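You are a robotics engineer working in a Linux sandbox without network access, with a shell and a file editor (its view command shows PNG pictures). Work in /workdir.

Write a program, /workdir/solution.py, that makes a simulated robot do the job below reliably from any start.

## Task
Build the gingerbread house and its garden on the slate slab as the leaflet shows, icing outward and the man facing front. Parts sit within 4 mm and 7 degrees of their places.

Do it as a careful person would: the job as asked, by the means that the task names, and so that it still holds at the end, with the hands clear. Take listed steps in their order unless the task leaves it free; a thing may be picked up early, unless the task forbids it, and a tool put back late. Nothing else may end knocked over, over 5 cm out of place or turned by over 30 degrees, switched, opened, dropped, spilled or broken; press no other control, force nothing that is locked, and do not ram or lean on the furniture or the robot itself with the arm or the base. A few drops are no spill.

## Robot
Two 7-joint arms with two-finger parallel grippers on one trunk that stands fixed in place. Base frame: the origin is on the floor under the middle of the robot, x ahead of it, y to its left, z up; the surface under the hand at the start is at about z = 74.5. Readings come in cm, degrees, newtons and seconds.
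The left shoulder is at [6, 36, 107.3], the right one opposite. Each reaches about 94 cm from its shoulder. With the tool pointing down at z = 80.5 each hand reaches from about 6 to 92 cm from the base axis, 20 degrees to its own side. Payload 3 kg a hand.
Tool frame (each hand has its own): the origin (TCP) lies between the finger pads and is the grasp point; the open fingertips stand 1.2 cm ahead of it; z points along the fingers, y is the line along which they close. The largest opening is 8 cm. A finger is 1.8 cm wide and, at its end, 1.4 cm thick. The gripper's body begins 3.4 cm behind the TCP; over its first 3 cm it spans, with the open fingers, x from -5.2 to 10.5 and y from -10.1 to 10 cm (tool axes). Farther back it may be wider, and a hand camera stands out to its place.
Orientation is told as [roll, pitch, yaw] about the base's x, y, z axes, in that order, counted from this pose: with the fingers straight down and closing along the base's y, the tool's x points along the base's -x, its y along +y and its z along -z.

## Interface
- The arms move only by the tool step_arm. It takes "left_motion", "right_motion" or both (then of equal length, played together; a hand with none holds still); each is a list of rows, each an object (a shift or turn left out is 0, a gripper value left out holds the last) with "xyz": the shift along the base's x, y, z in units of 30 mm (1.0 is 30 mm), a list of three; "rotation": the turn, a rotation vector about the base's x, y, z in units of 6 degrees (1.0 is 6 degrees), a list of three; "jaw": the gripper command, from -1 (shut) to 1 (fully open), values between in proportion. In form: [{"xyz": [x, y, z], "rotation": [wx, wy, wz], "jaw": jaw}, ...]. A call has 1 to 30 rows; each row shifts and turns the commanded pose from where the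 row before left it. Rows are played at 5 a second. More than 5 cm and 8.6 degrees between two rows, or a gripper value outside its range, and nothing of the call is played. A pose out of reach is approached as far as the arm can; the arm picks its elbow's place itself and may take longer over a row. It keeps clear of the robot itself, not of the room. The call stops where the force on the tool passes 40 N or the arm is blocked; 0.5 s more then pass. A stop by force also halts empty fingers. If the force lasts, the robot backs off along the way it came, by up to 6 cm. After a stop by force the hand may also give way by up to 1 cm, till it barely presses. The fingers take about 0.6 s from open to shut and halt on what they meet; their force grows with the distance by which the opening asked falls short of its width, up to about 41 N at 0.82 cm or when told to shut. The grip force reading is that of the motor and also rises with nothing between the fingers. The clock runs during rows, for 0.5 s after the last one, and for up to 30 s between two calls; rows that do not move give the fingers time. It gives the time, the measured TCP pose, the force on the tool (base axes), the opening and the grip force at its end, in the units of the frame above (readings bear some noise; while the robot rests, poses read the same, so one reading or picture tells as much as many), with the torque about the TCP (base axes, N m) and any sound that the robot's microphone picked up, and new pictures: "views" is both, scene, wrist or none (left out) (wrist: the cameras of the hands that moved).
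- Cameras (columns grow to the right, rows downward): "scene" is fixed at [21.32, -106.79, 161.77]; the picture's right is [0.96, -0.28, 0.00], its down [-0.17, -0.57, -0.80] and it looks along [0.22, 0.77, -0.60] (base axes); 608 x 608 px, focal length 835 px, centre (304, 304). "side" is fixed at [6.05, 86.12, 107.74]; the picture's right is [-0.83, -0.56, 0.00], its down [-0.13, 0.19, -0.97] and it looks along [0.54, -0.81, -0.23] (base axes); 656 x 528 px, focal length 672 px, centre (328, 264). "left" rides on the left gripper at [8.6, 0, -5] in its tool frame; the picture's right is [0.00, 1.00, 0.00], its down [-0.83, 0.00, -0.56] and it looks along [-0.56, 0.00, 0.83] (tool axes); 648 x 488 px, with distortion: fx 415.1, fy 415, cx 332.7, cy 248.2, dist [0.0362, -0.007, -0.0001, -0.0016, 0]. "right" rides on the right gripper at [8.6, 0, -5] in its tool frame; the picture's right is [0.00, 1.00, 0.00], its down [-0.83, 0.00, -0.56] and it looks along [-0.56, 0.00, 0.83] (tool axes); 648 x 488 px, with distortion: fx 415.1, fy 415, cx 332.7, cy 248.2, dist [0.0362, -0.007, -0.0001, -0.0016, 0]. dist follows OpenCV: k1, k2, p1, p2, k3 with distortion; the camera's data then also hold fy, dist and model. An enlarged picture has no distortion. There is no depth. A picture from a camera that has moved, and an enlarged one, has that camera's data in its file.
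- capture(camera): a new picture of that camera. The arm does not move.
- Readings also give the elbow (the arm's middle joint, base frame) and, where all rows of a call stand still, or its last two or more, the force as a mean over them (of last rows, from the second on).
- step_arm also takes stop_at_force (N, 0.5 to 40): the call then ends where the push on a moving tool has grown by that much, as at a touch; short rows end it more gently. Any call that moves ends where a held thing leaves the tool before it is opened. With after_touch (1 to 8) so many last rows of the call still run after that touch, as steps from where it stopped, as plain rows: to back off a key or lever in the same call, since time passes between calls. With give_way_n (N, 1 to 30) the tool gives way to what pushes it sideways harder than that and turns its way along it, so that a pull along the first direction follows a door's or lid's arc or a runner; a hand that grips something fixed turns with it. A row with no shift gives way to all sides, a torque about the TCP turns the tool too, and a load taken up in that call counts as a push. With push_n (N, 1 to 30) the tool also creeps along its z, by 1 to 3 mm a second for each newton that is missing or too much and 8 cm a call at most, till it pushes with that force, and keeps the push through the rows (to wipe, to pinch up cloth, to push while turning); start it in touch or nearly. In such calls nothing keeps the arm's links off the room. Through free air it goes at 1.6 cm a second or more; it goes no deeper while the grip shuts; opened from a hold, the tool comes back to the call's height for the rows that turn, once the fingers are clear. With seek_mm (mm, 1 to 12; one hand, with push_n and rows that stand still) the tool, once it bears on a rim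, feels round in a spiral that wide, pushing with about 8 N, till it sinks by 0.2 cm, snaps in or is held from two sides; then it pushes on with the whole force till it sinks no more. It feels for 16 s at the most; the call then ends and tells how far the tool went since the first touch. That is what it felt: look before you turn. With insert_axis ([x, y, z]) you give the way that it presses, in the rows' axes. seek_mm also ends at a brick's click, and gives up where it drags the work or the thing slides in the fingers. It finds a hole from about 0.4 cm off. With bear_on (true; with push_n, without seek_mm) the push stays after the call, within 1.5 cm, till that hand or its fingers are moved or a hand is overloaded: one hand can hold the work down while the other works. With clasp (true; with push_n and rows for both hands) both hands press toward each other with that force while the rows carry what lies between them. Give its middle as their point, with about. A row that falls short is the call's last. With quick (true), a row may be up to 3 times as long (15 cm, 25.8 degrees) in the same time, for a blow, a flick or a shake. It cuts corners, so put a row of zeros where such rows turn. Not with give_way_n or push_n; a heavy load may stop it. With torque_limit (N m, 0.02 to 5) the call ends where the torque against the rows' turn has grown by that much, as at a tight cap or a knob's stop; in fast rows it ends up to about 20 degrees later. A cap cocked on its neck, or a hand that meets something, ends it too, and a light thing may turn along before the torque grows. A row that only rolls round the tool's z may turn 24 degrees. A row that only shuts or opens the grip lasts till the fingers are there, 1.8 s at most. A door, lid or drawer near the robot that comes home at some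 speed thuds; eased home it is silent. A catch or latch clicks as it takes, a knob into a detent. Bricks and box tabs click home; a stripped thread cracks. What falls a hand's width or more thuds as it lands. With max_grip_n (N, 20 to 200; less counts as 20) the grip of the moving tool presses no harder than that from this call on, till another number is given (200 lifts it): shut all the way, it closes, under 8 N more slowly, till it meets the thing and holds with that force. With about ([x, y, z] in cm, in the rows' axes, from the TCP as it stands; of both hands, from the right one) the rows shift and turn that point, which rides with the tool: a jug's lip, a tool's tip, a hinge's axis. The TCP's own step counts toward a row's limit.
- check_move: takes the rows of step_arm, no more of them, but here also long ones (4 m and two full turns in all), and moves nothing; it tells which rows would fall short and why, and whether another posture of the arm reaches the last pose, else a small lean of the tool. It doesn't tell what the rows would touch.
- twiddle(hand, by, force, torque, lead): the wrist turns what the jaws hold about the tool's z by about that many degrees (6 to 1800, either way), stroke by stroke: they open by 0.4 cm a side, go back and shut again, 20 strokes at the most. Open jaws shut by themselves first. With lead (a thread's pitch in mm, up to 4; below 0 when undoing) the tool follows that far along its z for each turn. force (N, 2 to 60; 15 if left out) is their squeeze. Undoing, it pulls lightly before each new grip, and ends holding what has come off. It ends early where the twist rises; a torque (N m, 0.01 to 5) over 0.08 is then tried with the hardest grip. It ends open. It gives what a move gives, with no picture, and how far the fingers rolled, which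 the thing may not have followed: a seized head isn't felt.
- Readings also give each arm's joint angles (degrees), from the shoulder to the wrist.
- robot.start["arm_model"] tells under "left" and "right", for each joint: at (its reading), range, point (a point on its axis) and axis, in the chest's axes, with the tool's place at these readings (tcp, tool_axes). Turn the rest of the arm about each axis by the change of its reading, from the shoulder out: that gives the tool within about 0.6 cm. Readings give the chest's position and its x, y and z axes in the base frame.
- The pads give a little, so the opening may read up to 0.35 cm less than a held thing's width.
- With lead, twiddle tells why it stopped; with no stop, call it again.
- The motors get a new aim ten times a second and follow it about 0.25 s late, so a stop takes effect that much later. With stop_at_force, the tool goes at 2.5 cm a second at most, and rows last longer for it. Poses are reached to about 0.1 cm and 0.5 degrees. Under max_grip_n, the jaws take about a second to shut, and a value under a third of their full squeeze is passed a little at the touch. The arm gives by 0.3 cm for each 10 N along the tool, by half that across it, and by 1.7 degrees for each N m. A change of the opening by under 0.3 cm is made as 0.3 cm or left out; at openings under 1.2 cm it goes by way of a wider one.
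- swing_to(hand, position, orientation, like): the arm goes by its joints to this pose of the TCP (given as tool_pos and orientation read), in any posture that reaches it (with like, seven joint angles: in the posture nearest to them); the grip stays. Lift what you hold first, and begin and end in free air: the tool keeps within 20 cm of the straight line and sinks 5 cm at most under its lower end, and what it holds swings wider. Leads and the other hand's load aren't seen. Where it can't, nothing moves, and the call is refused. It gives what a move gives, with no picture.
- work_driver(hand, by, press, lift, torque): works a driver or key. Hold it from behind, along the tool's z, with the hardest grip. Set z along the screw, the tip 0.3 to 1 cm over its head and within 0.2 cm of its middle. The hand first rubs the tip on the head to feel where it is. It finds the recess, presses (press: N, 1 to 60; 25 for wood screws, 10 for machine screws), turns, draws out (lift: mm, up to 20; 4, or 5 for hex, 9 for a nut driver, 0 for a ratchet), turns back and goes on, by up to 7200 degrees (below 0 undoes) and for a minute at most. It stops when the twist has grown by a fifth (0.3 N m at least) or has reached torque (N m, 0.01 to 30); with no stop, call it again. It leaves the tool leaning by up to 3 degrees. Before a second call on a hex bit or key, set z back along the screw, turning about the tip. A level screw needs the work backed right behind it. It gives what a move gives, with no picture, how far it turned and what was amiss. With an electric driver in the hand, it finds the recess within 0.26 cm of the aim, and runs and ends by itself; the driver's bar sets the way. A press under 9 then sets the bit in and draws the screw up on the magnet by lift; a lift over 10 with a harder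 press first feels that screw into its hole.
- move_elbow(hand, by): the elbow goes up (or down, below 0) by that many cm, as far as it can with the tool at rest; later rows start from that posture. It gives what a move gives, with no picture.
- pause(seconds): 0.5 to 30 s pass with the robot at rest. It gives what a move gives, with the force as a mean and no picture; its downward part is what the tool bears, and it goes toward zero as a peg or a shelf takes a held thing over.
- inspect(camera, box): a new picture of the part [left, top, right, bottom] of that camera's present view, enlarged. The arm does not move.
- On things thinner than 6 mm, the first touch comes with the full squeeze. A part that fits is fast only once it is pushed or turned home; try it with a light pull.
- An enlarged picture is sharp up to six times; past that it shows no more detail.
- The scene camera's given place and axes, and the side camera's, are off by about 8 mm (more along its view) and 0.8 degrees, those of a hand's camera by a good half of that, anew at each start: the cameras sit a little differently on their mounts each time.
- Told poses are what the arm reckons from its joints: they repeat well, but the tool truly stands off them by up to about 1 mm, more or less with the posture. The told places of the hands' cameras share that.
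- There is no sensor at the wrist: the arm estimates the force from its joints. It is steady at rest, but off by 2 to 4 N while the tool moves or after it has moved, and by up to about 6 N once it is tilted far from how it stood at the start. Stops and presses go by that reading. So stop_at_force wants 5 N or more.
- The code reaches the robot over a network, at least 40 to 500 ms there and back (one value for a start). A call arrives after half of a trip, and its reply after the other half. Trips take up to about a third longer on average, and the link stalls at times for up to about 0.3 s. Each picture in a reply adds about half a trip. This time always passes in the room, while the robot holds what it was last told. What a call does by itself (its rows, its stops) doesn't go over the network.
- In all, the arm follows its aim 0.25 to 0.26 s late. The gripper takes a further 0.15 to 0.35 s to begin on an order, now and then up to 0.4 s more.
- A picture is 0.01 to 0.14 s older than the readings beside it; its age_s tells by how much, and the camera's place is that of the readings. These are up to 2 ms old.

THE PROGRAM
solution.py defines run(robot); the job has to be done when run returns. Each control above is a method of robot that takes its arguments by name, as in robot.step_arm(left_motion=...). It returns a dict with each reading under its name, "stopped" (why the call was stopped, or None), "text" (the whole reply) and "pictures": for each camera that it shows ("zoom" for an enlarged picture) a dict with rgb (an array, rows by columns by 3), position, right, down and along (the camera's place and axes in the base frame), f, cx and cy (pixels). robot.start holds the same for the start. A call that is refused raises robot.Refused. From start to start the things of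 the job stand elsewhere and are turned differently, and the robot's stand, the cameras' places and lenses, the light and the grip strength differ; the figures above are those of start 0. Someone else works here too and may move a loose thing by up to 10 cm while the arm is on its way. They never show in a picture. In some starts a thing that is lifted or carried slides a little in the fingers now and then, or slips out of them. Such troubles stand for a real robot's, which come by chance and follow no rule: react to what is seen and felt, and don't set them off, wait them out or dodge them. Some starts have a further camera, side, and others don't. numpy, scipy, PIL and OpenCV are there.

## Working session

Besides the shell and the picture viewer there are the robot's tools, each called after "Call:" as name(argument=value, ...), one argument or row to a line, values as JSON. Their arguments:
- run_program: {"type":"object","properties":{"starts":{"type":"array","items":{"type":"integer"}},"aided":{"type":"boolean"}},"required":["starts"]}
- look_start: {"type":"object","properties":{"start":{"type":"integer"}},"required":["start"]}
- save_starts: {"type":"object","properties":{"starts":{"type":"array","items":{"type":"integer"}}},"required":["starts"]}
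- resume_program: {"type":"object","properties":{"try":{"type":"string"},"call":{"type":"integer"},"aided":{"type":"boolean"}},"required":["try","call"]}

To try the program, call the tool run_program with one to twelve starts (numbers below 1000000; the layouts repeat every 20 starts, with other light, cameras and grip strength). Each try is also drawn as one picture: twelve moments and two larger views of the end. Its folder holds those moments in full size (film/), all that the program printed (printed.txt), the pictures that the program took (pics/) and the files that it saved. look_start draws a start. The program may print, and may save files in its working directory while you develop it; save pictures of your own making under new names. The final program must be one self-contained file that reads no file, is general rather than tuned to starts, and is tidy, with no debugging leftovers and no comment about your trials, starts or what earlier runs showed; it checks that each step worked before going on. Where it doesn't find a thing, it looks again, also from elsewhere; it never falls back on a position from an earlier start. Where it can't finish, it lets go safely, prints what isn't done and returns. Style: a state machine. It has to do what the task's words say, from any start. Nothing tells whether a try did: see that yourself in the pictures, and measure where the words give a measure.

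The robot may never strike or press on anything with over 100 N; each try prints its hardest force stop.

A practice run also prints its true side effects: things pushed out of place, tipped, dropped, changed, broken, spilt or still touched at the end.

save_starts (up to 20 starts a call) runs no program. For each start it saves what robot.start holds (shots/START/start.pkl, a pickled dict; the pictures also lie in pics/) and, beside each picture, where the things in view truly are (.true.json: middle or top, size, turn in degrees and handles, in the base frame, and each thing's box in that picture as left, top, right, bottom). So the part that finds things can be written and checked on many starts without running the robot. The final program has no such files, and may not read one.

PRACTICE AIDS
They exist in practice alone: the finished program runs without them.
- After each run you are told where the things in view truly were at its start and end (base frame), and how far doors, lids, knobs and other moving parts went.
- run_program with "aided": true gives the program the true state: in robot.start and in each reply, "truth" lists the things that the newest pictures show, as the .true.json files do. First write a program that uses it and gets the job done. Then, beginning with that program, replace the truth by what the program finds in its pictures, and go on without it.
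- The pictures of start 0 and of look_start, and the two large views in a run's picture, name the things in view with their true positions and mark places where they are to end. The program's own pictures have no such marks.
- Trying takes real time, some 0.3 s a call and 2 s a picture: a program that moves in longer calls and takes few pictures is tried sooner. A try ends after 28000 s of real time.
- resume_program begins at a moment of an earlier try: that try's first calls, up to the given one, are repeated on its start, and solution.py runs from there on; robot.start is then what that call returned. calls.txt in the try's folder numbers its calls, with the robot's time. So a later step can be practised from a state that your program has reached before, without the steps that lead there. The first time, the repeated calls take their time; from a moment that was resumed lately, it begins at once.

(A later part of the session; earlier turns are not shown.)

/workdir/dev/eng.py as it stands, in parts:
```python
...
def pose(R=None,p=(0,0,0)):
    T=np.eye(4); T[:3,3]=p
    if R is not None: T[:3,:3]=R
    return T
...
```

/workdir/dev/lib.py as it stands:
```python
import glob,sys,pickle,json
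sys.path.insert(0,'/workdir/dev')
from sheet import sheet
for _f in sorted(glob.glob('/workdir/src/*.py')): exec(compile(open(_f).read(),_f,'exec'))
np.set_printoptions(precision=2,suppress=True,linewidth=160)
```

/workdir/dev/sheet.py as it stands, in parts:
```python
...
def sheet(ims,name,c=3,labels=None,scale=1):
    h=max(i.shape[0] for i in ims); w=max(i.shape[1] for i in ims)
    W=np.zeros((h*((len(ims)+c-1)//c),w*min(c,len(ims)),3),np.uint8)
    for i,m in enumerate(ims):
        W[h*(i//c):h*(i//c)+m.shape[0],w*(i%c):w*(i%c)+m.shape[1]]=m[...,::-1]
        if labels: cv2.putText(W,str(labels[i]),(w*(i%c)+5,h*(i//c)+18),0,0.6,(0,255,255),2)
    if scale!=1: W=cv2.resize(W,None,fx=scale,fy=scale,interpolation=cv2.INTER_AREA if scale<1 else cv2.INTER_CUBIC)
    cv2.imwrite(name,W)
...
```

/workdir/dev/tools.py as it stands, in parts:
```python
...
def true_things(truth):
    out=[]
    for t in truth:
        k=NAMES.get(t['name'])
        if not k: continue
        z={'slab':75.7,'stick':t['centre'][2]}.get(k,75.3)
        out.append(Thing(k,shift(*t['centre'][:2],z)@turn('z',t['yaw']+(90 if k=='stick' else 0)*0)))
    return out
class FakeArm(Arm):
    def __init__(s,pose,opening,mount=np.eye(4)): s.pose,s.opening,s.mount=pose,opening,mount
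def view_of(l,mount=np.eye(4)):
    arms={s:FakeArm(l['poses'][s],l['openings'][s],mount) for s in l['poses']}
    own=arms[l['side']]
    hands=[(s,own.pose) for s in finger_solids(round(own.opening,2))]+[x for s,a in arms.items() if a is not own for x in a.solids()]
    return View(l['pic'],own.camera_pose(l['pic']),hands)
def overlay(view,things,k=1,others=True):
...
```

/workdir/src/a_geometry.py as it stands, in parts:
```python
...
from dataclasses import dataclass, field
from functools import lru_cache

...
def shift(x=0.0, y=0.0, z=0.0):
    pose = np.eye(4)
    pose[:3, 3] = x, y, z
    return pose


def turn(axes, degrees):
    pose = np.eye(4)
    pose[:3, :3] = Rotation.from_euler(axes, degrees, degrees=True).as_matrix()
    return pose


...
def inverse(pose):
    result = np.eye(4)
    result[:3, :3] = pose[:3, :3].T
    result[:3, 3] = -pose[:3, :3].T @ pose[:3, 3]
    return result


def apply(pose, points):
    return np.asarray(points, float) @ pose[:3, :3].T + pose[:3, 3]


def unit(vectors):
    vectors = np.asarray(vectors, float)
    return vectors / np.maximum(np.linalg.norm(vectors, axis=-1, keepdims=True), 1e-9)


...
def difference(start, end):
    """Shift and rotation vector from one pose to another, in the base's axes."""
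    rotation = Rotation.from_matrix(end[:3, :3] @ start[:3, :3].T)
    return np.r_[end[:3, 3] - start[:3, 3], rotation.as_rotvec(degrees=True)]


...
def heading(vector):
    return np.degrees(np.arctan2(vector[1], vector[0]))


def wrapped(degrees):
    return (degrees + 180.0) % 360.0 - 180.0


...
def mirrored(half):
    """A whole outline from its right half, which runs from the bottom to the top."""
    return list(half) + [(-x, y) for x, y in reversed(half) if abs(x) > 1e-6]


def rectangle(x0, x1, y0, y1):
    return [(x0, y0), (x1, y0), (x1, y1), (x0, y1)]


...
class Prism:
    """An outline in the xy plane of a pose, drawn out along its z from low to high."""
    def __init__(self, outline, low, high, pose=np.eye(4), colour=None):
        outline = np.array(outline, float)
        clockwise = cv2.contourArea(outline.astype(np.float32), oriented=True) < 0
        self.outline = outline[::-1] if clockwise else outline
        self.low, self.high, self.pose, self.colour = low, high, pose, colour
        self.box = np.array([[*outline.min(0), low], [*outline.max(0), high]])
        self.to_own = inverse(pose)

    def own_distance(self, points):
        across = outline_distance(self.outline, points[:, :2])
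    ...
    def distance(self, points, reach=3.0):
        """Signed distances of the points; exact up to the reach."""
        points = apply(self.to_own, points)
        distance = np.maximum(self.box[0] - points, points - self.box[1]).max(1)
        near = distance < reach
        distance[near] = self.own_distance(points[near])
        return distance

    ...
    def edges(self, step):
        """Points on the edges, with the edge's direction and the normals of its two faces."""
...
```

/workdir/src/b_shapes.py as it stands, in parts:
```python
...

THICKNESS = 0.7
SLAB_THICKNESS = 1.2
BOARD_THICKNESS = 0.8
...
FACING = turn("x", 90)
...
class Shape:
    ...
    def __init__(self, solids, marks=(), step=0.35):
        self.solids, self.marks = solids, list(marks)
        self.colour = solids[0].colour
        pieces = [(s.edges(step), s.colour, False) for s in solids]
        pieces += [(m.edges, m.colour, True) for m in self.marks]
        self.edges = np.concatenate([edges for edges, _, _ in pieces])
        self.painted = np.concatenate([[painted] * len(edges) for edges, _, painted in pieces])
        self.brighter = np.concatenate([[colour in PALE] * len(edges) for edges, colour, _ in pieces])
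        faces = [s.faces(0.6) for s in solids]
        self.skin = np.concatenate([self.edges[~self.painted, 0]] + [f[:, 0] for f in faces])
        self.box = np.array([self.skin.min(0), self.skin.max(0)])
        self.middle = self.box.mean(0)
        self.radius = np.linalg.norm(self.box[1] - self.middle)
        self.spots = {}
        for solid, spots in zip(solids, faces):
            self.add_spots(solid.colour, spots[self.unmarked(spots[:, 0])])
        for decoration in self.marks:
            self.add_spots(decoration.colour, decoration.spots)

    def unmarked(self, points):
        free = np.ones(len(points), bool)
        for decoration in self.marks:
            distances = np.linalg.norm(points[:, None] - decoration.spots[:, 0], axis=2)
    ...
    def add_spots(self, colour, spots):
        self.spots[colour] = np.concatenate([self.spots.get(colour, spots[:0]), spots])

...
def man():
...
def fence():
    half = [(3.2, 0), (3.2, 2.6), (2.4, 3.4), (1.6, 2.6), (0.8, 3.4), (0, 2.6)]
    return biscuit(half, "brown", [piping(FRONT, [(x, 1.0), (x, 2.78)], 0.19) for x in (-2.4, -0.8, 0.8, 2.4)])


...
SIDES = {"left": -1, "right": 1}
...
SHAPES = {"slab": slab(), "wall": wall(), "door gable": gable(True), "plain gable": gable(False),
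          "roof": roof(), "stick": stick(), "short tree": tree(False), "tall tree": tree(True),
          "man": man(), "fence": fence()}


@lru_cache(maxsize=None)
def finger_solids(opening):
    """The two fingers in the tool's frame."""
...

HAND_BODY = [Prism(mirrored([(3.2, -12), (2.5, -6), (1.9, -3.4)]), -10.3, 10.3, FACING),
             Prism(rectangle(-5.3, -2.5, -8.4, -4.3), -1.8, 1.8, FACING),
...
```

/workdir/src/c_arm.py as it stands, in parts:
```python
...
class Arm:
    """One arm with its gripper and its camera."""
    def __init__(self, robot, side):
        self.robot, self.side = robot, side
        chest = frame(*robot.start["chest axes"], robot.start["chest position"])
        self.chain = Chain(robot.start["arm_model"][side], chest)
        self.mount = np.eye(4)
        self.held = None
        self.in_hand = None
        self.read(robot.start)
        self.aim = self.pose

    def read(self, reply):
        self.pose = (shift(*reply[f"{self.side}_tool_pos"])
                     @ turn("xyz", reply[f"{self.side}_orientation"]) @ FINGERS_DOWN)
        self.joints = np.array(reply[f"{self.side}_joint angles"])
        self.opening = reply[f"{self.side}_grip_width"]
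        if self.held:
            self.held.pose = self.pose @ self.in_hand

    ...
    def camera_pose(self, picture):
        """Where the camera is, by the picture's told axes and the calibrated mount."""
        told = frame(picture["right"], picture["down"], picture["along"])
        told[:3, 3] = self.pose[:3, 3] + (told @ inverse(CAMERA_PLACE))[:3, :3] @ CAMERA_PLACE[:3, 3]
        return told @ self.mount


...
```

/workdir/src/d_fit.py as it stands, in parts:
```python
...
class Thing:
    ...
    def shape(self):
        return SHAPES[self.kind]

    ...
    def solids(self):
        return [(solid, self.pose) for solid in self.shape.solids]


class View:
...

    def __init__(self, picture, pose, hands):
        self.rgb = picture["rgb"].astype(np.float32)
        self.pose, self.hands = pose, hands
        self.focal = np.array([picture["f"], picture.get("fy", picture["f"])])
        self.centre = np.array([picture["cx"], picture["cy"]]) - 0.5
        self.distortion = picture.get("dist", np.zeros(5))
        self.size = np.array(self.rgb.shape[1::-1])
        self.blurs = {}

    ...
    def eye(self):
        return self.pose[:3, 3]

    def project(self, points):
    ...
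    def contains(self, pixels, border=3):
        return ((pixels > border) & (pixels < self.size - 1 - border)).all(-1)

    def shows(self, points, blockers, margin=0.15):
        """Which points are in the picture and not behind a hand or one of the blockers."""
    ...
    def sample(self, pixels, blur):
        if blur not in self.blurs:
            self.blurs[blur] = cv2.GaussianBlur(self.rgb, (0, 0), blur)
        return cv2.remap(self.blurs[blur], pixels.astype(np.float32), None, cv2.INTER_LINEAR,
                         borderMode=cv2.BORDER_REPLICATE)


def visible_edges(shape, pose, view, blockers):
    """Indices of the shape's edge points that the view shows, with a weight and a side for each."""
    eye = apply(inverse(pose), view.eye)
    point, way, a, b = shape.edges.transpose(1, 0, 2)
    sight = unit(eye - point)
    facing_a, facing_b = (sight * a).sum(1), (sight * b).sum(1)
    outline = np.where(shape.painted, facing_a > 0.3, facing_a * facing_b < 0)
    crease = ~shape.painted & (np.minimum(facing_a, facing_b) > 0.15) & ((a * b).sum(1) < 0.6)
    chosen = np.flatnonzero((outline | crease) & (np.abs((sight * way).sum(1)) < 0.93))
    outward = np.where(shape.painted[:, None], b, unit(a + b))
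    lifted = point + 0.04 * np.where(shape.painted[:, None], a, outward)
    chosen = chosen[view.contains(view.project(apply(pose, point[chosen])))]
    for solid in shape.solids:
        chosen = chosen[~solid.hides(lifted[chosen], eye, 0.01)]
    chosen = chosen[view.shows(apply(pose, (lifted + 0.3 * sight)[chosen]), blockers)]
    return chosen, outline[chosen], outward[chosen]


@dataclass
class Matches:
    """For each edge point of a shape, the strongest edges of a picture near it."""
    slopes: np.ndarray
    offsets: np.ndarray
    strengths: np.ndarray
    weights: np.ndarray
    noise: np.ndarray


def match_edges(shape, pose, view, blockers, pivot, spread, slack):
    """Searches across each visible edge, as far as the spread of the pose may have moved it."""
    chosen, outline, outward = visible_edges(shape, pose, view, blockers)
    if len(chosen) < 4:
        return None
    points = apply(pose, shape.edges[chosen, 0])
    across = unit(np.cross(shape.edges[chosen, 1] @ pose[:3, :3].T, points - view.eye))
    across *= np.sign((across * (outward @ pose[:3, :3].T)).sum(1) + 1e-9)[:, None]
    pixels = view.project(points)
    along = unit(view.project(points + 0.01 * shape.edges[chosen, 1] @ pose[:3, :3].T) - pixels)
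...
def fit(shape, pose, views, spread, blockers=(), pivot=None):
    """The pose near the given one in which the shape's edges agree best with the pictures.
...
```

View /tmp/s.png

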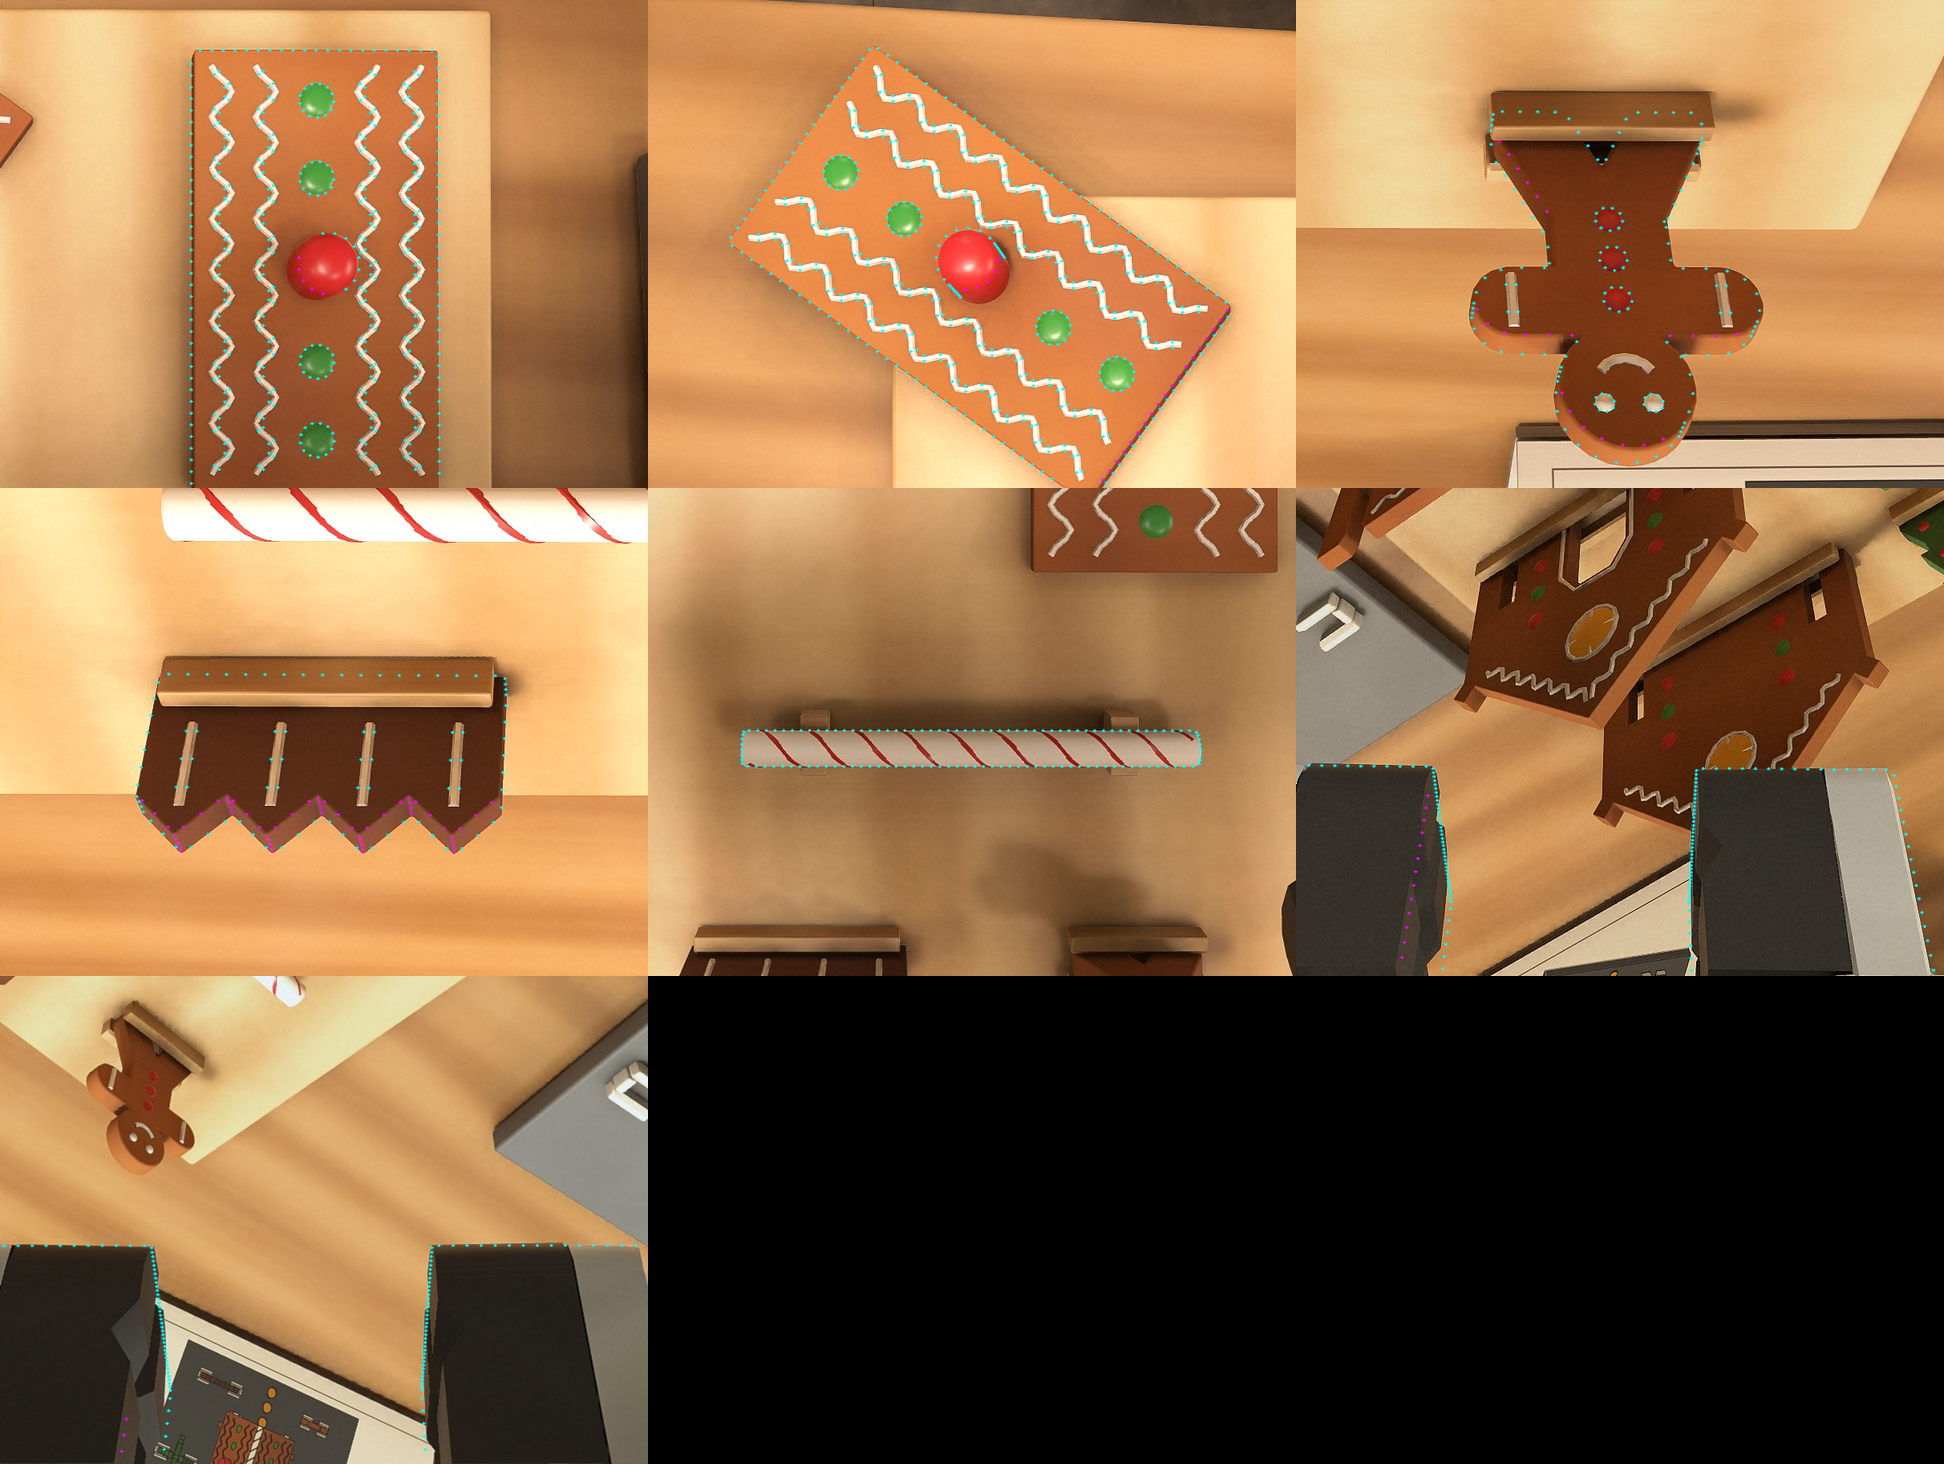

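```bash
cd /workdir; python3 - <<'E'
s=open('src/b_shapes.py').read()
a=s.index('@lru_cache(maxsize=None)\ndef finger_solids'); b=s.index('HAND_BODY')
s=s[:a]+'''RAILS = Prism(rectangle(-6.3, 6.3, -0.8, 0.8), 0, 0.8)


@lru_cache(maxsize=None)
def finger_solids(opening):
    """The two fingers in the tool's frame: first their ends, then their shanks."""
    y = opening / 2
    end = mirrored([(0.89, -0.65), (0.89, 0.9), (0.5, 1.2)])
    shank = [(y + 1.5, -0.6), (y + 2.65, -2.5), (y + 2.65, -3.5), (y + 1.2, -3.5), (y + 1.2, -2.3), (y + 0.6, -0.6)]
    return ([Prism(end, y, y + 1.45, turn("z", side) @ FACING) for side in (0, 180)]
            + [Prism(shank, -0.95, 0.95, turn("z", side) @ FACING) for side in (90, -90)])


'''+s[b:]
s=s.replace('''"man": man(), "fence": fence()}


RAILS''','''"man": man(), "fence": fence()}
RAILS''')
open('src/b_shapes.py','w').write(s)
E
cat >> dev/tools.py <<'E'
def start_data(i):
    s=pickle.load(open(f'/workdir/shots/{i}/start.pkl','rb')); T={}
    for f in sorted(glob.glob(f'/workdir/shots/{i}/pics/*.true.json')):
        for t in json.load(open(f))['things']: T.setdefault((t['name'],tuple(t['centre'])),t)
    class R: start=s
    arms={k:Arm(R,k) for k in SIDES}
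    L=[dict(tag='start',side=k,pic=s['pictures'][k],poses={k:a.pose for k,a in arms.items()},openings={k:8.0 for k in arms}) for k in arms]
    return s,list(T.values()),L
E
cat > /tmp/a.py <<'E'
from tools import *
ims=[];data=[]
for i in range(20):
    s,truth,L=start_data(i); T=true_things(truth)
    for l in L:
        v=view_of(l); ims.append(v.rgb.astype('u1')); row={}
        for t in T:
            if v.contains(v.project(apply(t.pose,t.shape.skin))).mean()<.5: continue
            bl=[x for o in T if o is not t and o.kind!='slab' for x in o.solids()]
            f=fit(t.shape,t.pose,[v],[.5,.5,.4,.5,.5,1],bl)
            if f.support<.5 or f.seen<30: continue
            for c,sp in t.shape.spots.items():
                p=apply(f.pose,sp[:,0]); n=sp[:,1]@f.pose[:3,:3].T
                ok=((unit(v.eye-p)*n).sum(1)>.35)&(p[:,2]>76.3 if t.kind not in('slab','roof') else True)
                ok&=v.shows(p+.3*n,bl+[(x,f.pose) for x in t.shape.solids],0.02)
                if ok.any():
                    col=v.sample(v.project(p[ok])[:,None],0.5)[:,0]
                    row.setdefault((c,t.kind),[]).append(col)
        data.append((i,l['side'],{k:np.concatenate(x) for k,x in row.items()},v.rgb[::8,::8].reshape(-1,3)))
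pickle.dump(data,open('/tmp/col.pkl','wb'))
sheet(ims,'/tmp/s.png',8,scale=.36)
E
export PYTHONPATH=dev:$PYTHONPATH; time python3 /tmp/a.py
```

```text
real	0m7.001s
user	0m7.510s
sys	0m0.188s
```

View /tmp/s.png

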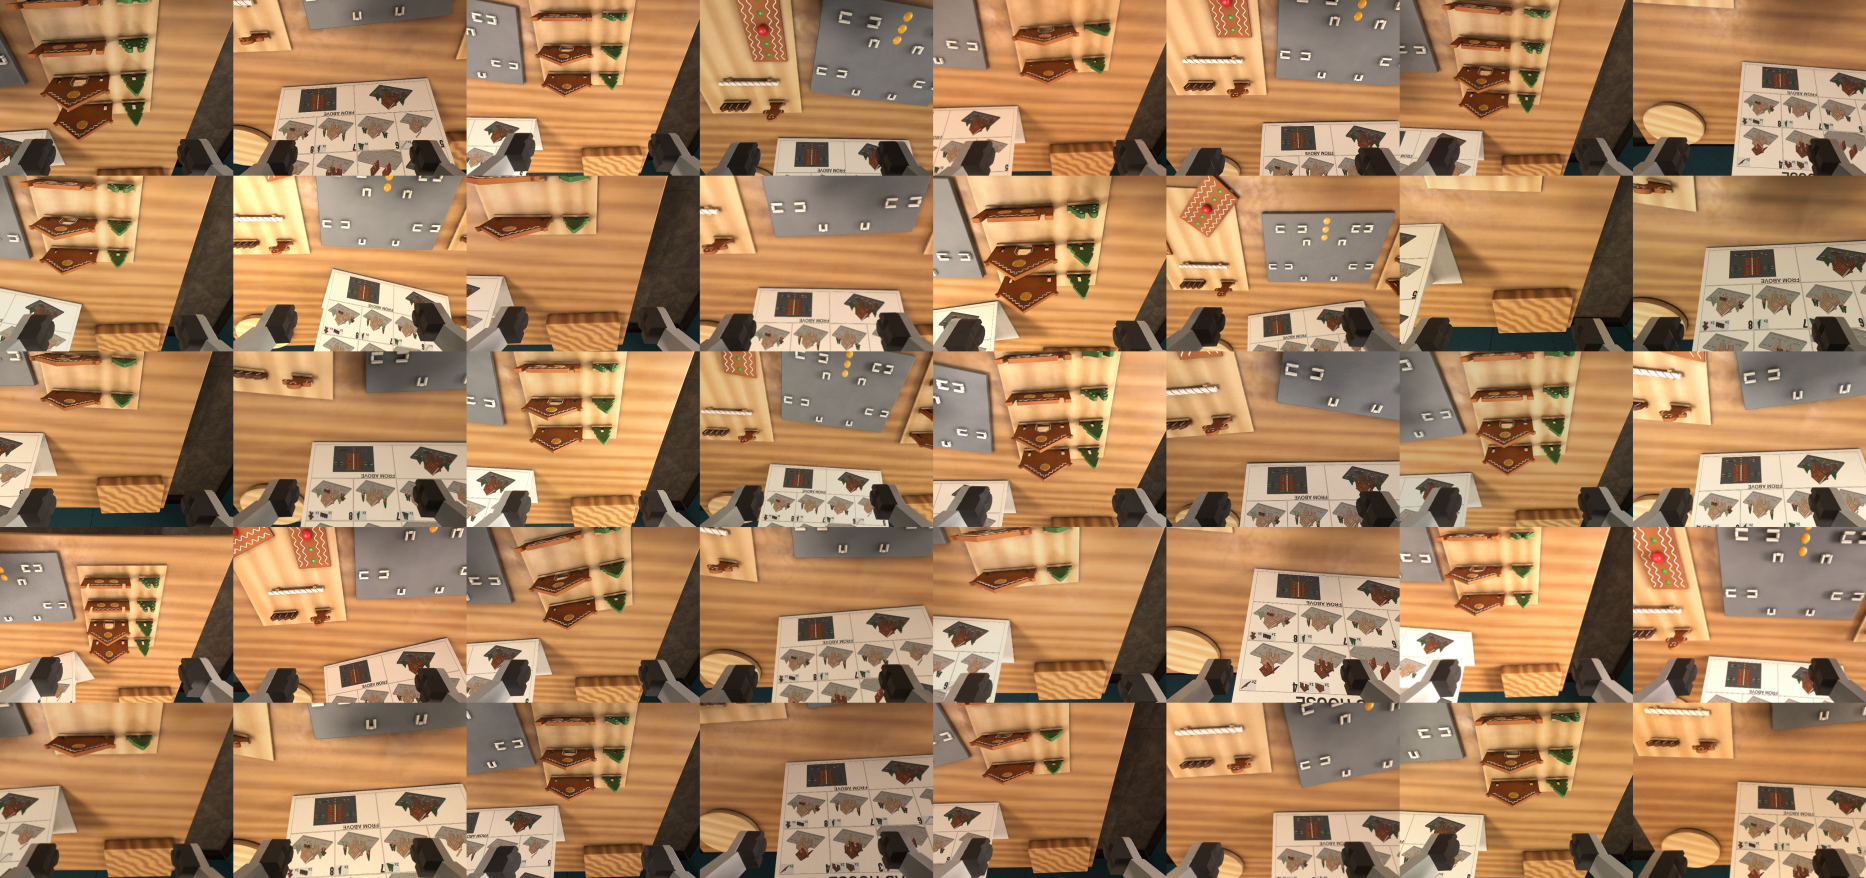

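```bash
cd /workdir; cat > /tmp/b.py <<'E'
from tools import *
data=pickle.load(open('/tmp/col.pkl','rb'))
def ch(c): l=np.log(c+6.); return np.c_[l[:,0]-l[:,1],l[:,1]-l[:,2]]
COL={'brown':(160,80,20),'green':(0,160,0),'red':(255,0,0),'yellow':(220,200,0),'white':(0,150,255),'grey':(90,90,90)}
ims=[]
for norm in(0,1):
    im=np.full((700,900,3),255,'u1')
    P=lambda c:np.c_[(c[:,0]+.8)*330,600-c[:,1]*450].astype(int)
    for i,side,row,allp in data:
        c=ch(allp); wood=c[(c[:,0]>.2)&(c[:,1]>.25)&(allp[:,0]>90)]; ref=np.median(wood,0)
        off=(ref-[.37,.48])*norm
        for p in P(c[::12]-off): cv2.circle(im,tuple(p),1,(255,200,220),-1)
    for i,side,row,allp in data:
        c=ch(allp); wood=c[(c[:,0]>.2)&(c[:,1]>.25)&(allp[:,0]>90)]; ref=np.median(wood,0)
        off=(ref-[.37,.48])*norm
        g=row.get(('grey','slab'))
        if not norm and g is not None and len(g)>100: print(i,side,'wood',ref,'grey',np.median(ch(g),0),'diff',ref-np.median(ch(g),0),np.median(g[:,1]).round(),np.median(allp[:,1]).round())
        for (k,kind),col in row.items():
            if len(col)>40: col=col[::len(col)//30]
            for p in P(ch(col)-off): cv2.circle(im,tuple(p),1,COL[k] if not(kind=='fence' and k=='brown') else (120,0,160),-1)
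    for x in np.arange(-.6,1.9,.2): cv2.putText(im,f'{x:.1f}',(int((x+.8)*330)-10,690),0,.4,(0,0,0)); im[::6,int((x+.8)*330)]=0
    for y in np.arange(0,1.3,.2): cv2.putText(im,f'{y:.1f}',(2,int(600-y*450)),0,.4,(0,0,0)); im[int(600-y*450),::6]=0
    ims.append(im)
sheet(ims,'/tmp/s.png',2)
E
export PYTHONPATH=dev:$PYTHONPATH; python3 /tmp/b.py
```

```text
1 right wood [0.31 0.44] grey [0.04 0.04] diff [0.27 0.4 ] 113.0 116.0
2 right wood [0.34 0.44] grey [0.08 0.06] diff [0.26 0.38] 129.0 132.0
4 right wood [0.34 0.49] grey [0.07 0.09] diff [0.27 0.4 ] 154.0 162.0
5 right wood [0.35 0.45] grey [0.08 0.06] diff [0.27 0.39] 122.0 137.0
6 right wood [0.34 0.45] grey [0.07 0.08] diff [0.26 0.37] 137.0 138.0
9 right wood [0.32 0.47] grey [0.05 0.07] diff [0.27 0.4 ] 123.0 127.0
12 left wood [0.35 0.45] grey [0.09 0.07] diff [0.26 0.38] 157.0 153.0
12 right wood [0.37 0.45] grey [0.1  0.07] diff [0.26 0.38] 133.0 140.0
15 right wood [0.37 0.47] grey [0.1  0.06] diff [0.27 0.41] 136.0 139.0
18 right wood [0.36 0.46] grey [0.09 0.07] diff [0.26 0.38] 117.0 126.0
```

View /tmp/s.png

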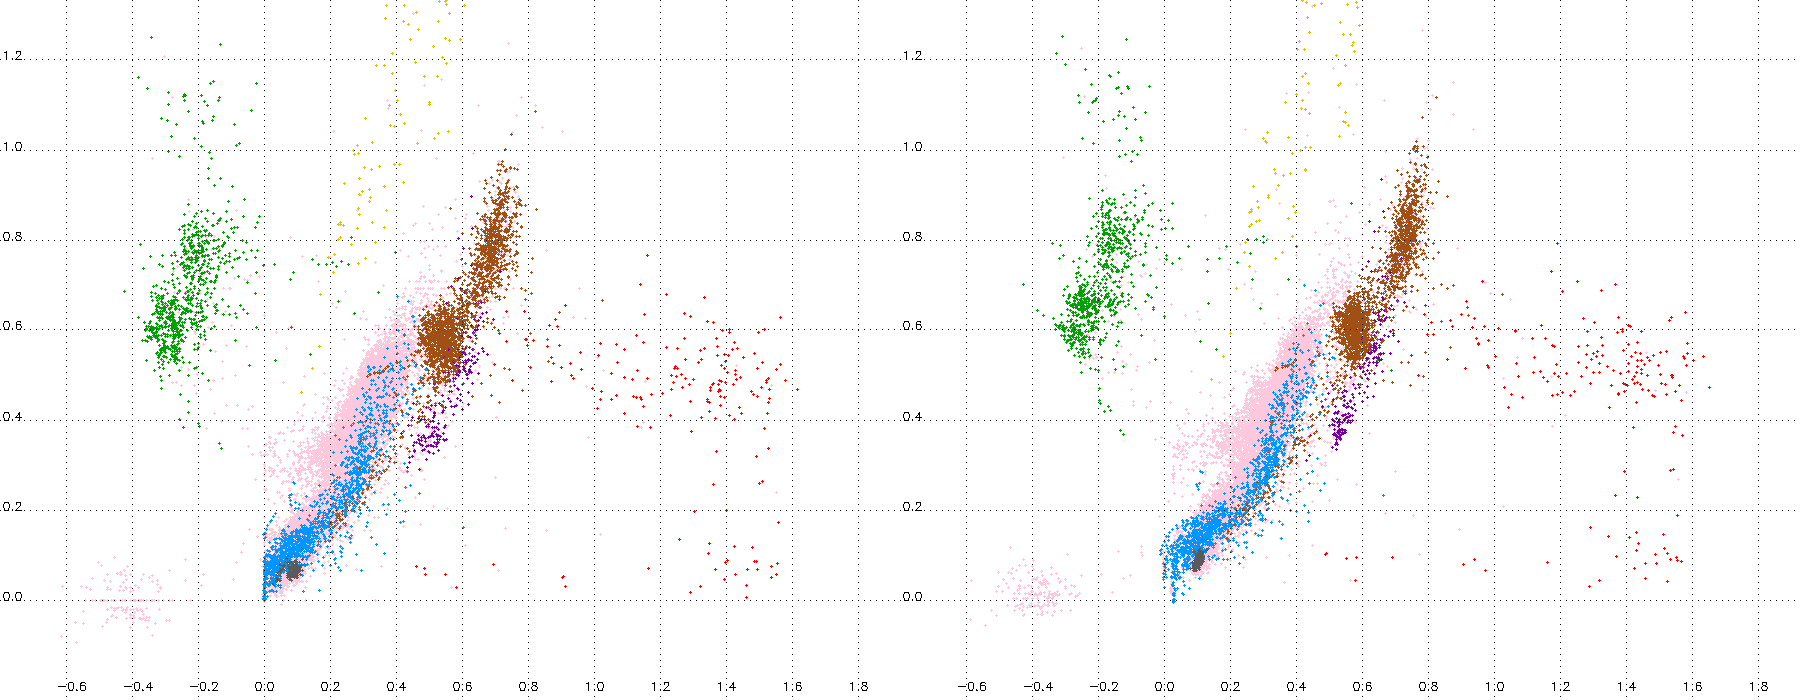

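```bash
cd /workdir; python3 - <<'E'
s=open('src/d_fit.py').read()
s=s.replace('''    def __init__(self, picture, pose, hands):
        self.rgb = picture["rgb"].astype(np.float32)
        self.pose, self.hands = pose, hands''','''    def __init__(self, picture, pose, hands, cast):
        self.rgb = picture["rgb"].astype(np.float32)
        self.pose, self.hands, self.cast = pose, hands, cast''')
s=s.replace('''                         borderMode=cv2.BORDER_REPLICATE)

''','''                         borderMode=cv2.BORDER_REPLICATE)

    def lookup(self, image, points):
        pixels = np.clip(self.project(points) + 0.5, 0, self.size - 1).astype(int)
        return image[pixels[..., 1], pixels[..., 0]]

    def cover(self, solids):
        """A mask of the picture where these solids are."""
        mask = np.zeros(self.size[::-1], np.uint8)
        for solid, pose in solids:
            corners = apply(pose, solid.corners)
            if ((corners - self.eye) @ self.pose[:3, 2]).min() > 1:
                low, high = np.split(self.project(corners).round().astype(np.int32), 2)
                sides = np.stack([low, high, np.roll(high, 1, 0), np.roll(low, 1, 0)], 1)
                for polygon in [low, high, *sides]:
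                    cv2.fillPoly(mask, [polygon], 1)
        return cv2.dilate(mask, None) > 0

    @cached_property
    def tint(self):
        """For each pixel, the logarithms of red over green and of green over blue."""
        return -np.diff(np.log(cv2.GaussianBlur(self.rgb, (0, 0), 0.6) + 6), axis=2)

    @cached_property
    def scale(self):
        """Pixels for each cm at the table."""
        return self.focal[0] * max(-self.pose[2, 2], 0.5) / (self.eye[2] - TABLE_HEIGHT)

    @cached_property
    def colours(self):
        """How much each pixel looks like each of the kit's colours, from 0 to 1."""
        def ramp(values, none, full):
            return np.clip((values - none) / (full - none), 0, 1).astype(np.float32)

        red, yellow = np.moveaxis(self.tint - self.cast, 2, 0)
        blue = cv2.GaussianBlur(self.rgb[..., 2], (0, 0), 0.6) + 10
        around = cv2.morphologyEx(blue, cv2.MORPH_OPEN, disc(0.9 * self.scale))
        return {"brown": ramp(red - yellow / 2, 0.12, 0.18) * ramp(red, 0.26, 0.36),
                "green": ramp(red, 0.05, -0.12) * ramp(yellow, 0.15, 0.3),
                "red": ramp(red - yellow / 2, 0.38, 0.55),
                "yellow": ramp(yellow - red, 0.22, 0.38) * ramp(red, -0.05, 0.05),
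                "grey": ramp(np.hypot(red, yellow), 0.17, 0.1) * ramp(blue, 40, 60),
                "white": ramp(blue / around, 1.15, 1.45) * ramp(yellow, 0.5, 0.3)}


def disc(radius):
    return cv2.getStructuringElement(cv2.MORPH_ELLIPSE, (2 * round(radius) + 1,) * 2)

''',1)
open('src/d_fit.py','w').write(s)
s=open('src/a_geometry.py').read()
s=s.replace("from functools import lru_cache","from functools import cached_property, lru_cache")
s=s.replace('''        self.to_own = inverse(pose)
''','''        self.to_own = inverse(pose)
        self.corners = apply(pose, [(x, y, z) for z in (low, high) for x, y in self.outline])
''')
open('src/a_geometry.py','w').write(s)
s=open('src/b_shapes.py').read()
s=s.replace("THICKNESS = 0.7\n","TABLE_HEIGHT = 74.5\nTHICKNESS = 0.7\n",1)
s=s.replace('''            self.add_spots(decoration.colour, decoration.spots)
''','''            self.add_spots(decoration.colour, decoration.spots)
        point, _, a, b = solids[0].edges(1.2).transpose(1, 0, 2)
        halo = point + 0.9 * unit(a + b)
        self.halo = halo[self.distance(halo) > 0.55]
''')
open('src/b_shapes.py','w').write(s)
s=open('src/c_arm.py').read()
s=s.replace("        self.mount = np.eye(4)\n","        self.mount = np.eye(4)\n        self.cast = np.array([0.08, 0.07])\n")
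open('src/c_arm.py','w').write(s)
s=open('dev/tools.py').read()
s=s.replace("def view_of(l,mount=np.eye(4)):","def view_of(l,mount=np.eye(4),cast=np.array([.08,.07])):").replace("own.camera_pose(l['pic']),hands)","own.camera_pose(l['pic']),hands,cast)")
open('dev/tools.py','w').write(s)
E
cat > src/e_find.py <<'E'


# ---------------------------------------------------------------- finding things

PLATES = ("wall", "door gable", "plain gable", "short tree", "tall tree", "man", "fence")
STICK_REST_HEIGHT = 1.3
CONVINCING = 0.42


def racked_rest(kind):
    """How a thing lies or stands where it is laid out, but for its place and heading."""
    if kind == "slab":
        return shift(z=TABLE_HEIGHT + SLAB_THICKNESS)
    return shift(z=TABLE_HEIGHT + BOARD_THICKNESS + (STICK_REST_HEIGHT if kind == "stick" else 0))


def blockers_for(thing, others):
    """The solids that may hide the thing: those of the others, and the rails that it stands in."""
    solids = [s for other in others if other is not thing
              and np.linalg.norm(other.middle - thing.middle) < 22 + other.shape.radius for s in other.solids()]
    in_rails = abs(thing.pose[2, 3] - TABLE_HEIGHT - BOARD_THICKNESS) < 0.2 and thing.pose[2, 2] > 0.95
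    return solids + [(RAILS, thing.pose)] * (thing.kind in PLATES and in_rails)


def few(items, count):
    return items[np.random.default_rng(0).permutation(len(items))[:count]]


def colour_agreement(thing, views, blockers):
    """How well the pictures have the thing's colours where it would show them, from 0 to 1."""
    shape, rates, weights = thing.shape, [], []
    for colour, spots in shape.spots.items():
        points, normals = apply(thing.pose, spots[:, 0]), spots[:, 1] @ thing.pose[:3, :3].T
        hits = []
        for view in views:
            sight = unit(view.eye - points)
            chosen = few(np.flatnonzero((sight * normals).sum(1) > 0.2), 80)
            chosen = chosen[view.shows((points + 0.25 * sight)[chosen], blockers + thing.solids(), 0.0)]
            hits += list(view.lookup(cv2.dilate(view.colours[colour], disc(0.1 * view.scale)), points[chosen]))
        if hits:
            rates.append(np.mean(hits))
            weights.append(min(len(hits), 12) * (2 if colour == shape.colour else 1))
    return np.average(rates, weights=weights) if rates else 0.0


def refine(thing, views, others, spread, pivot=None):
    """The thing fitted to the pictures, and how convincing that is."""
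    blockers = blockers_for(thing, others)
    result = fit(thing.shape, thing.pose, views, spread, blockers, pivot)
    fitted = Thing(thing.kind, result.pose)
    merit = result.support * np.sqrt(colour_agreement(fitted, views, blockers))
    return fitted, merit * min(1.0, result.seen / 25)


def rough_places(kind, rest, views, known, count):
    """Poses on a grid of places and headings at which the colours are most like the thing's."""
    shape = SHAPES[kind]
    rest = shift(*-apply(rest, shape.middle)[:2]) @ rest
    body = apply(rest, shape.spots[shape.colour][:, 0])
    anchor = np.array([0, 0, np.median(body[:, 2])])
    pitch = 1.0 if kind == "slab" else 0.6
    cells = np.mgrid[15:90:pitch, -75:75:pitch, 0:1].reshape(3, -1).T

    evidence = []
    for view in views:
        unknown = view.cover(view.hands + [s for thing in known if thing.kind != "slab" for s in thing.solids()])
        unknown[[0, -1]] = unknown[:, [0, -1]] = True
        maps = {colour: cv2.dilate(view.colours[colour], disc((0.1 if colour == shape.colour else pitch / 2) * view.scale))
                for colour in shape.spots}
        evidence.append({colour: np.where(unknown, 0.4, image) for colour, image in maps.items()})
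    at_anchor = np.array([view.lookup(cv2.dilate(maps[shape.colour], disc(0.6 * view.scale)), cells + anchor)
                          for view, maps in zip(views, evidence)])
    cells = few(cells[(at_anchor.max(0) > 0.7) & (at_anchor.min(0) > 0.3)], 2500)
    if not len(cells):
        return []

    headings = np.arange(0, 180 if kind in ("roof", "stick") or "tree" in kind else 360, 6 if kind == "slab" else 9)
    scores = np.zeros((len(headings), len(cells)))
    for row, angle in zip(scores, headings):
        pose = turn("z", angle) @ rest
        for view, maps in zip(views, evidence):
            sight = unit(view.eye - cells - anchor)
            row += 1.5 * (1 - view.lookup(maps[shape.colour], cells[:, None] + apply(pose, few(shape.halo, 24))).mean(1))
            for colour, spots in shape.spots.items():
                weight, spots = (3.0, few(spots, 50)) if colour == shape.colour else (2.0 / len(maps), few(spots, 20))
                facing = sight @ (spots[:, 1] @ pose[:3, :3].T).T > 0.15
                hits = view.lookup(maps[colour], cells[:, None] + apply(pose, spots[:, 0]))
                row += weight * ((hits * facing).sum(1) + 0.4) / (facing.sum(1) + 1)

    places = []
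    for _ in range(count):
        angle, cell = np.unravel_index(scores.argmax(), scores.shape)
        places.append(shift(*cells[cell]) @ turn("z", headings[angle]) @ rest)
        scores[np.ix_(np.abs(wrapped(headings - headings[angle])) < 25,
                      np.linalg.norm(cells - cells[cell], axis=1) < 1.5)] = 0
    return places


def overlaps(thing, other):
    return (other.shape.distance(apply(inverse(other.pose) @ thing.pose, few(thing.shape.skin, 200))) < 0).mean() > 0.1


def find(kind, rests, views, known, lean=0.4):
    """The most convincing thing of this kind that is not one of the known things, and its merit."""
    best = None, 0.0
    for rest in rests:
        for pose in rough_places(kind, rest, views, known, 8):
            thing, merit = refine(Thing(kind, pose), views, known, (0.5, 0.5, lean / 2, lean, lean, 4))
            if merit > best[1] and not any(overlaps(thing, other) for other in known):
                best = thing, merit
    return best
E
cat > /tmp/a.py <<'E'
from tools import *
for n in sys.argv[1:]:
    D=pickle.load(open(f'runs/{n}/log.pkl','rb')); T=true_things(D['truth'])
    S=[t for t in T if t.kind=='slab'][0]
    for side in SIDES:
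        l=[l for l in D['log'] if l['side']==side and l['tag']=='slab0'][0]; v=view_of(l)
        t=time.time(); s,m=find('slab',[racked_rest('slab')],[v],[],1.0); print('slab',difference(S.pose,s.pose),round(m,2),round(time.time()-t,1))
        M=inverse(v.pose)@S.pose@inverse(s.pose)@v.pose
        g=S.shape.spots['grey']; cast=np.median(v.lookup(v.tint,apply(s.pose,g[g[:,1,2]>.9,0])),0)
        V=[view_of(l,M,cast) for l in D['log'] if l['side']==side and l['tag'].startswith('board')]
        known=[S]
        for k in (['door gable','plain gable','wall','wall','tall tree','tall tree','short tree','short tree','wall','man'] if side=='left' else ['roof','roof','man','fence','stick','roof','wall']):
            t=time.time(); x,m=find(k,[racked_rest(k)],V,known)
            if x is None: print(k,None); continue
            e=min((difference(u.pose,x.pose) for u in T if u.kind==k),key=lambda d:np.linalg.norm(d[:3]))
            print(f'{k:12}',e,round(m,2),round(time.time()-t,1)); known.append(x)
E
export PYTHONPATH=dev:$PYTHONPATH; python3 /tmp/a.py 007_start1 007_start7
```

```text
slab [ 0.06  0.55 -0.52  0.42 -0.13 -0.06] 0.55 1.6Traceback (most recent call last):
  File "/tmp/a.py", line 13, in <module>
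    t=time.time(); x,m=find(k,[racked_rest(k)],V,known)
                       ~~~~^^^^^^^^^^^^^^^^^^^^^^^^^^^^
  File "/workdir/src/e_find.py", line 108, in find
    thing, merit = refine(Thing(kind, pose), views, known, (0.5, 0.5, lean / 2, lean, lean, 4))
                   ~~~~~~^^^^^^^^^^^^^^^^^^^^^^^^^^^^^^^^^^^^^^^^^^^^^^^^^^^^^^^^^^^^^^^^^^^^^^
  File "/workdir/src/e_find.py", line 48, in refine
    blockers = blockers_for(thing, others)
  File "/workdir/src/e_find.py", line 22, in blockers_for
    return solids + [(RAILS, thing.pose)] * (thing.kind in PLATES and in_rails)
                    ~~~~~~~~~~~~~~~~~~~~~~^~~~~~~~~~~~~~~~~~~~~~~~~~~~~~~~~~~~~
TypeError: can't multiply sequence by non-int of type 'numpy.bool'
```

```bash
cd /workdir; python3 - <<'E'
s=open('src/e_find.py').read()
s=s.replace("return solids + [(RAILS, thing.pose)] * (thing.kind in PLATES and in_rails)","return solids + ([(RAILS, thing.pose)] if thing.kind in PLATES and in_rails else [])")
open('src/e_find.py','w').write(s)
E
export PYTHONPATH=dev:$PYTHONPATH; python3 /tmp/a.py 007_start1 007_start7
```

```text
slab [ 0.06  0.55 -0.52  0.42 -0.13 -0.06] 0.55 1.5
door gable   [  -0.03   -0.08   -0.03    0.34    0.12 -179.62] 0.61 1.7
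plain gable  [  -0.03   -0.05   -0.07    0.05    0.31 -179.46] 0.66 1.5
wall         [  -0.07   -0.09    0.      0.18    0.13 -179.64] 0.66 1.1
wall         [-0.09 -0.1   0.08  0.08  0.1   0.2 ] 0.55 1.0
tall tree    [ -0.17  -0.1    0.05   0.23   0.13 179.63] 0.45 0.5
tall tree    [ -7.68  -0.17   0.15  -0.35  -0.15 178.  ] 0.4 0.4
short tree   [ -0.1   -0.15   0.14  -0.31   0.19 179.85] 0.46 0.4
short tree   [  16.04   -0.03   -0.48    0.18    0.04 -163.2 ] 0.19 0.4
wall         [  38.34  -26.45    0.05    0.02    0.04 -159.12] 0.14 0.9
man          [-12.9    7.44   0.01  -0.03  -0.02 174.9 ] 0.31 0.7
slab [ 0.19 -0.05 -0.12 -0.15  0.33  0.09] 0.55 1.4
roof         [  -0.03   -0.04   -0.04   -0.19   -0.63 -179.81] 0.68 1.3
roof         [ 0.04 -0.06 -0.03 -0.16  0.17  0.39] 0.67 1.0
man          [   0.05    0.04   -0.05   -0.34    0.1  -179.84] 0.68 1.1
fence        [  0.19   0.04  -0.27  -0.18   0.17 179.09] 0.62 0.9
stick        [ 0.16  0.04 -0.18  0.06  0.01 -0.7 ] 0.55 0.9
roof         [  -1.26   55.61   -0.02    0.01    0.01 -102.92] 0.51 0.6
wall         [ 39.08 -43.07  -0.3    0.08  -0.08  97.31] 0.19 0.5
slab [ 0.06 -0.29  0.15  0.3   0.03 -0.75] 0.57 1.7
door gable   [ 0.04 -0.04 -0.08  0.03 -0.07  0.7 ] 0.53 2.2
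plain gable  [   0.1     0.1    -0.19   -0.11    0.37 -179.12] 0.61 2.4
wall         [  -0.02   -0.12   -0.05    0.21    0.11 -179.09] 0.7 1.8
wall         [   0.04   -0.08   -0.1     0.59    0.06 -179.21] 0.66 2.1
tall tree    [   0.07   -0.02   -0.15    0.1     0.08 -178.92] 0.49 0.6
tall tree    [   0.13    0.13   -0.18    0.02    0.11 -178.99] 0.47 0.6
short tree   [   0.01   -0.07   -0.09    0.01    0.05 -179.2 ] 0.72 0.6
short tree   [  -0.03   -0.12   -0.03    0.1     0.08 -179.09] 0.72 0.6
wall         [ 36.17 -20.67  -0.12  -0.05  -0.07  45.62] 0.22 1.6
man          [  15.77   35.27    0.03    0.01   -0.02 -156.2 ] 0.18 1.4
slab [-0.49 -0.22  0.35 -0.09 -0.18 -0.63] 0.45 1.8
roof         [   0.1    -0.17   -0.23    0.25    0.01 -178.97] 0.67 1.5
roof         [-0.1  -0.23 -0.01  0.02 -1.67  0.8 ] 0.48 1.5
man          [   0.18    0.08   -0.31   -0.34    0.15 -179.33] 0.68 1.6
fence        [   0.31   -0.04   -0.49   -0.04   -0.06 -179.34] 0.75 1.4
stick        [   0.03    0.05   -0.19   -0.02   -0.19 -179.32] 0.62 0.9
roof         [ 38.33  35.49   0.05   0.03  -0.05 139.23] 0.1 1.4
wall         [ 32.79 -38.79  -0.16   0.01  -0.15 114.24] 0.18 1.5
```

```bash
cd /workdir; cat >> dev/tools.py <<'E'
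PAL={'brown':(200,100,20),'green':(0,220,0),'red':(255,0,0),'yellow':(255,255,0),'grey':(80,80,120),'white':(255,255,255)}
def classes(v):
    im=np.zeros(v.rgb.shape)
    for k in('grey','brown','green','yellow','red','white'):
        a=v.colours[k][...,None]; im=im*(1-a)+a*PAL[k]
    return im.astype('u1')
E
cat > /tmp/b.py <<'E'
from tools import *
ims=[]
for n,side,tag in[('007_start1','left','board0'),('007_start1','left','board1'),('007_start7','right','board0')]:
    D=pickle.load(open(f'runs/{n}/log.pkl','rb'))
    v=view_of([l for l in D['log'] if l['side']==side and l['tag']==tag][0]); ims+=[v.rgb.astype('u1'),classes(v)]
sheet(ims[::2]+ims[1::2],'/tmp/s.png',3)
E
export PYTHONPATH=dev:$PYTHONPATH; python3 /tmp/b.py
```

```text
(no output)
```

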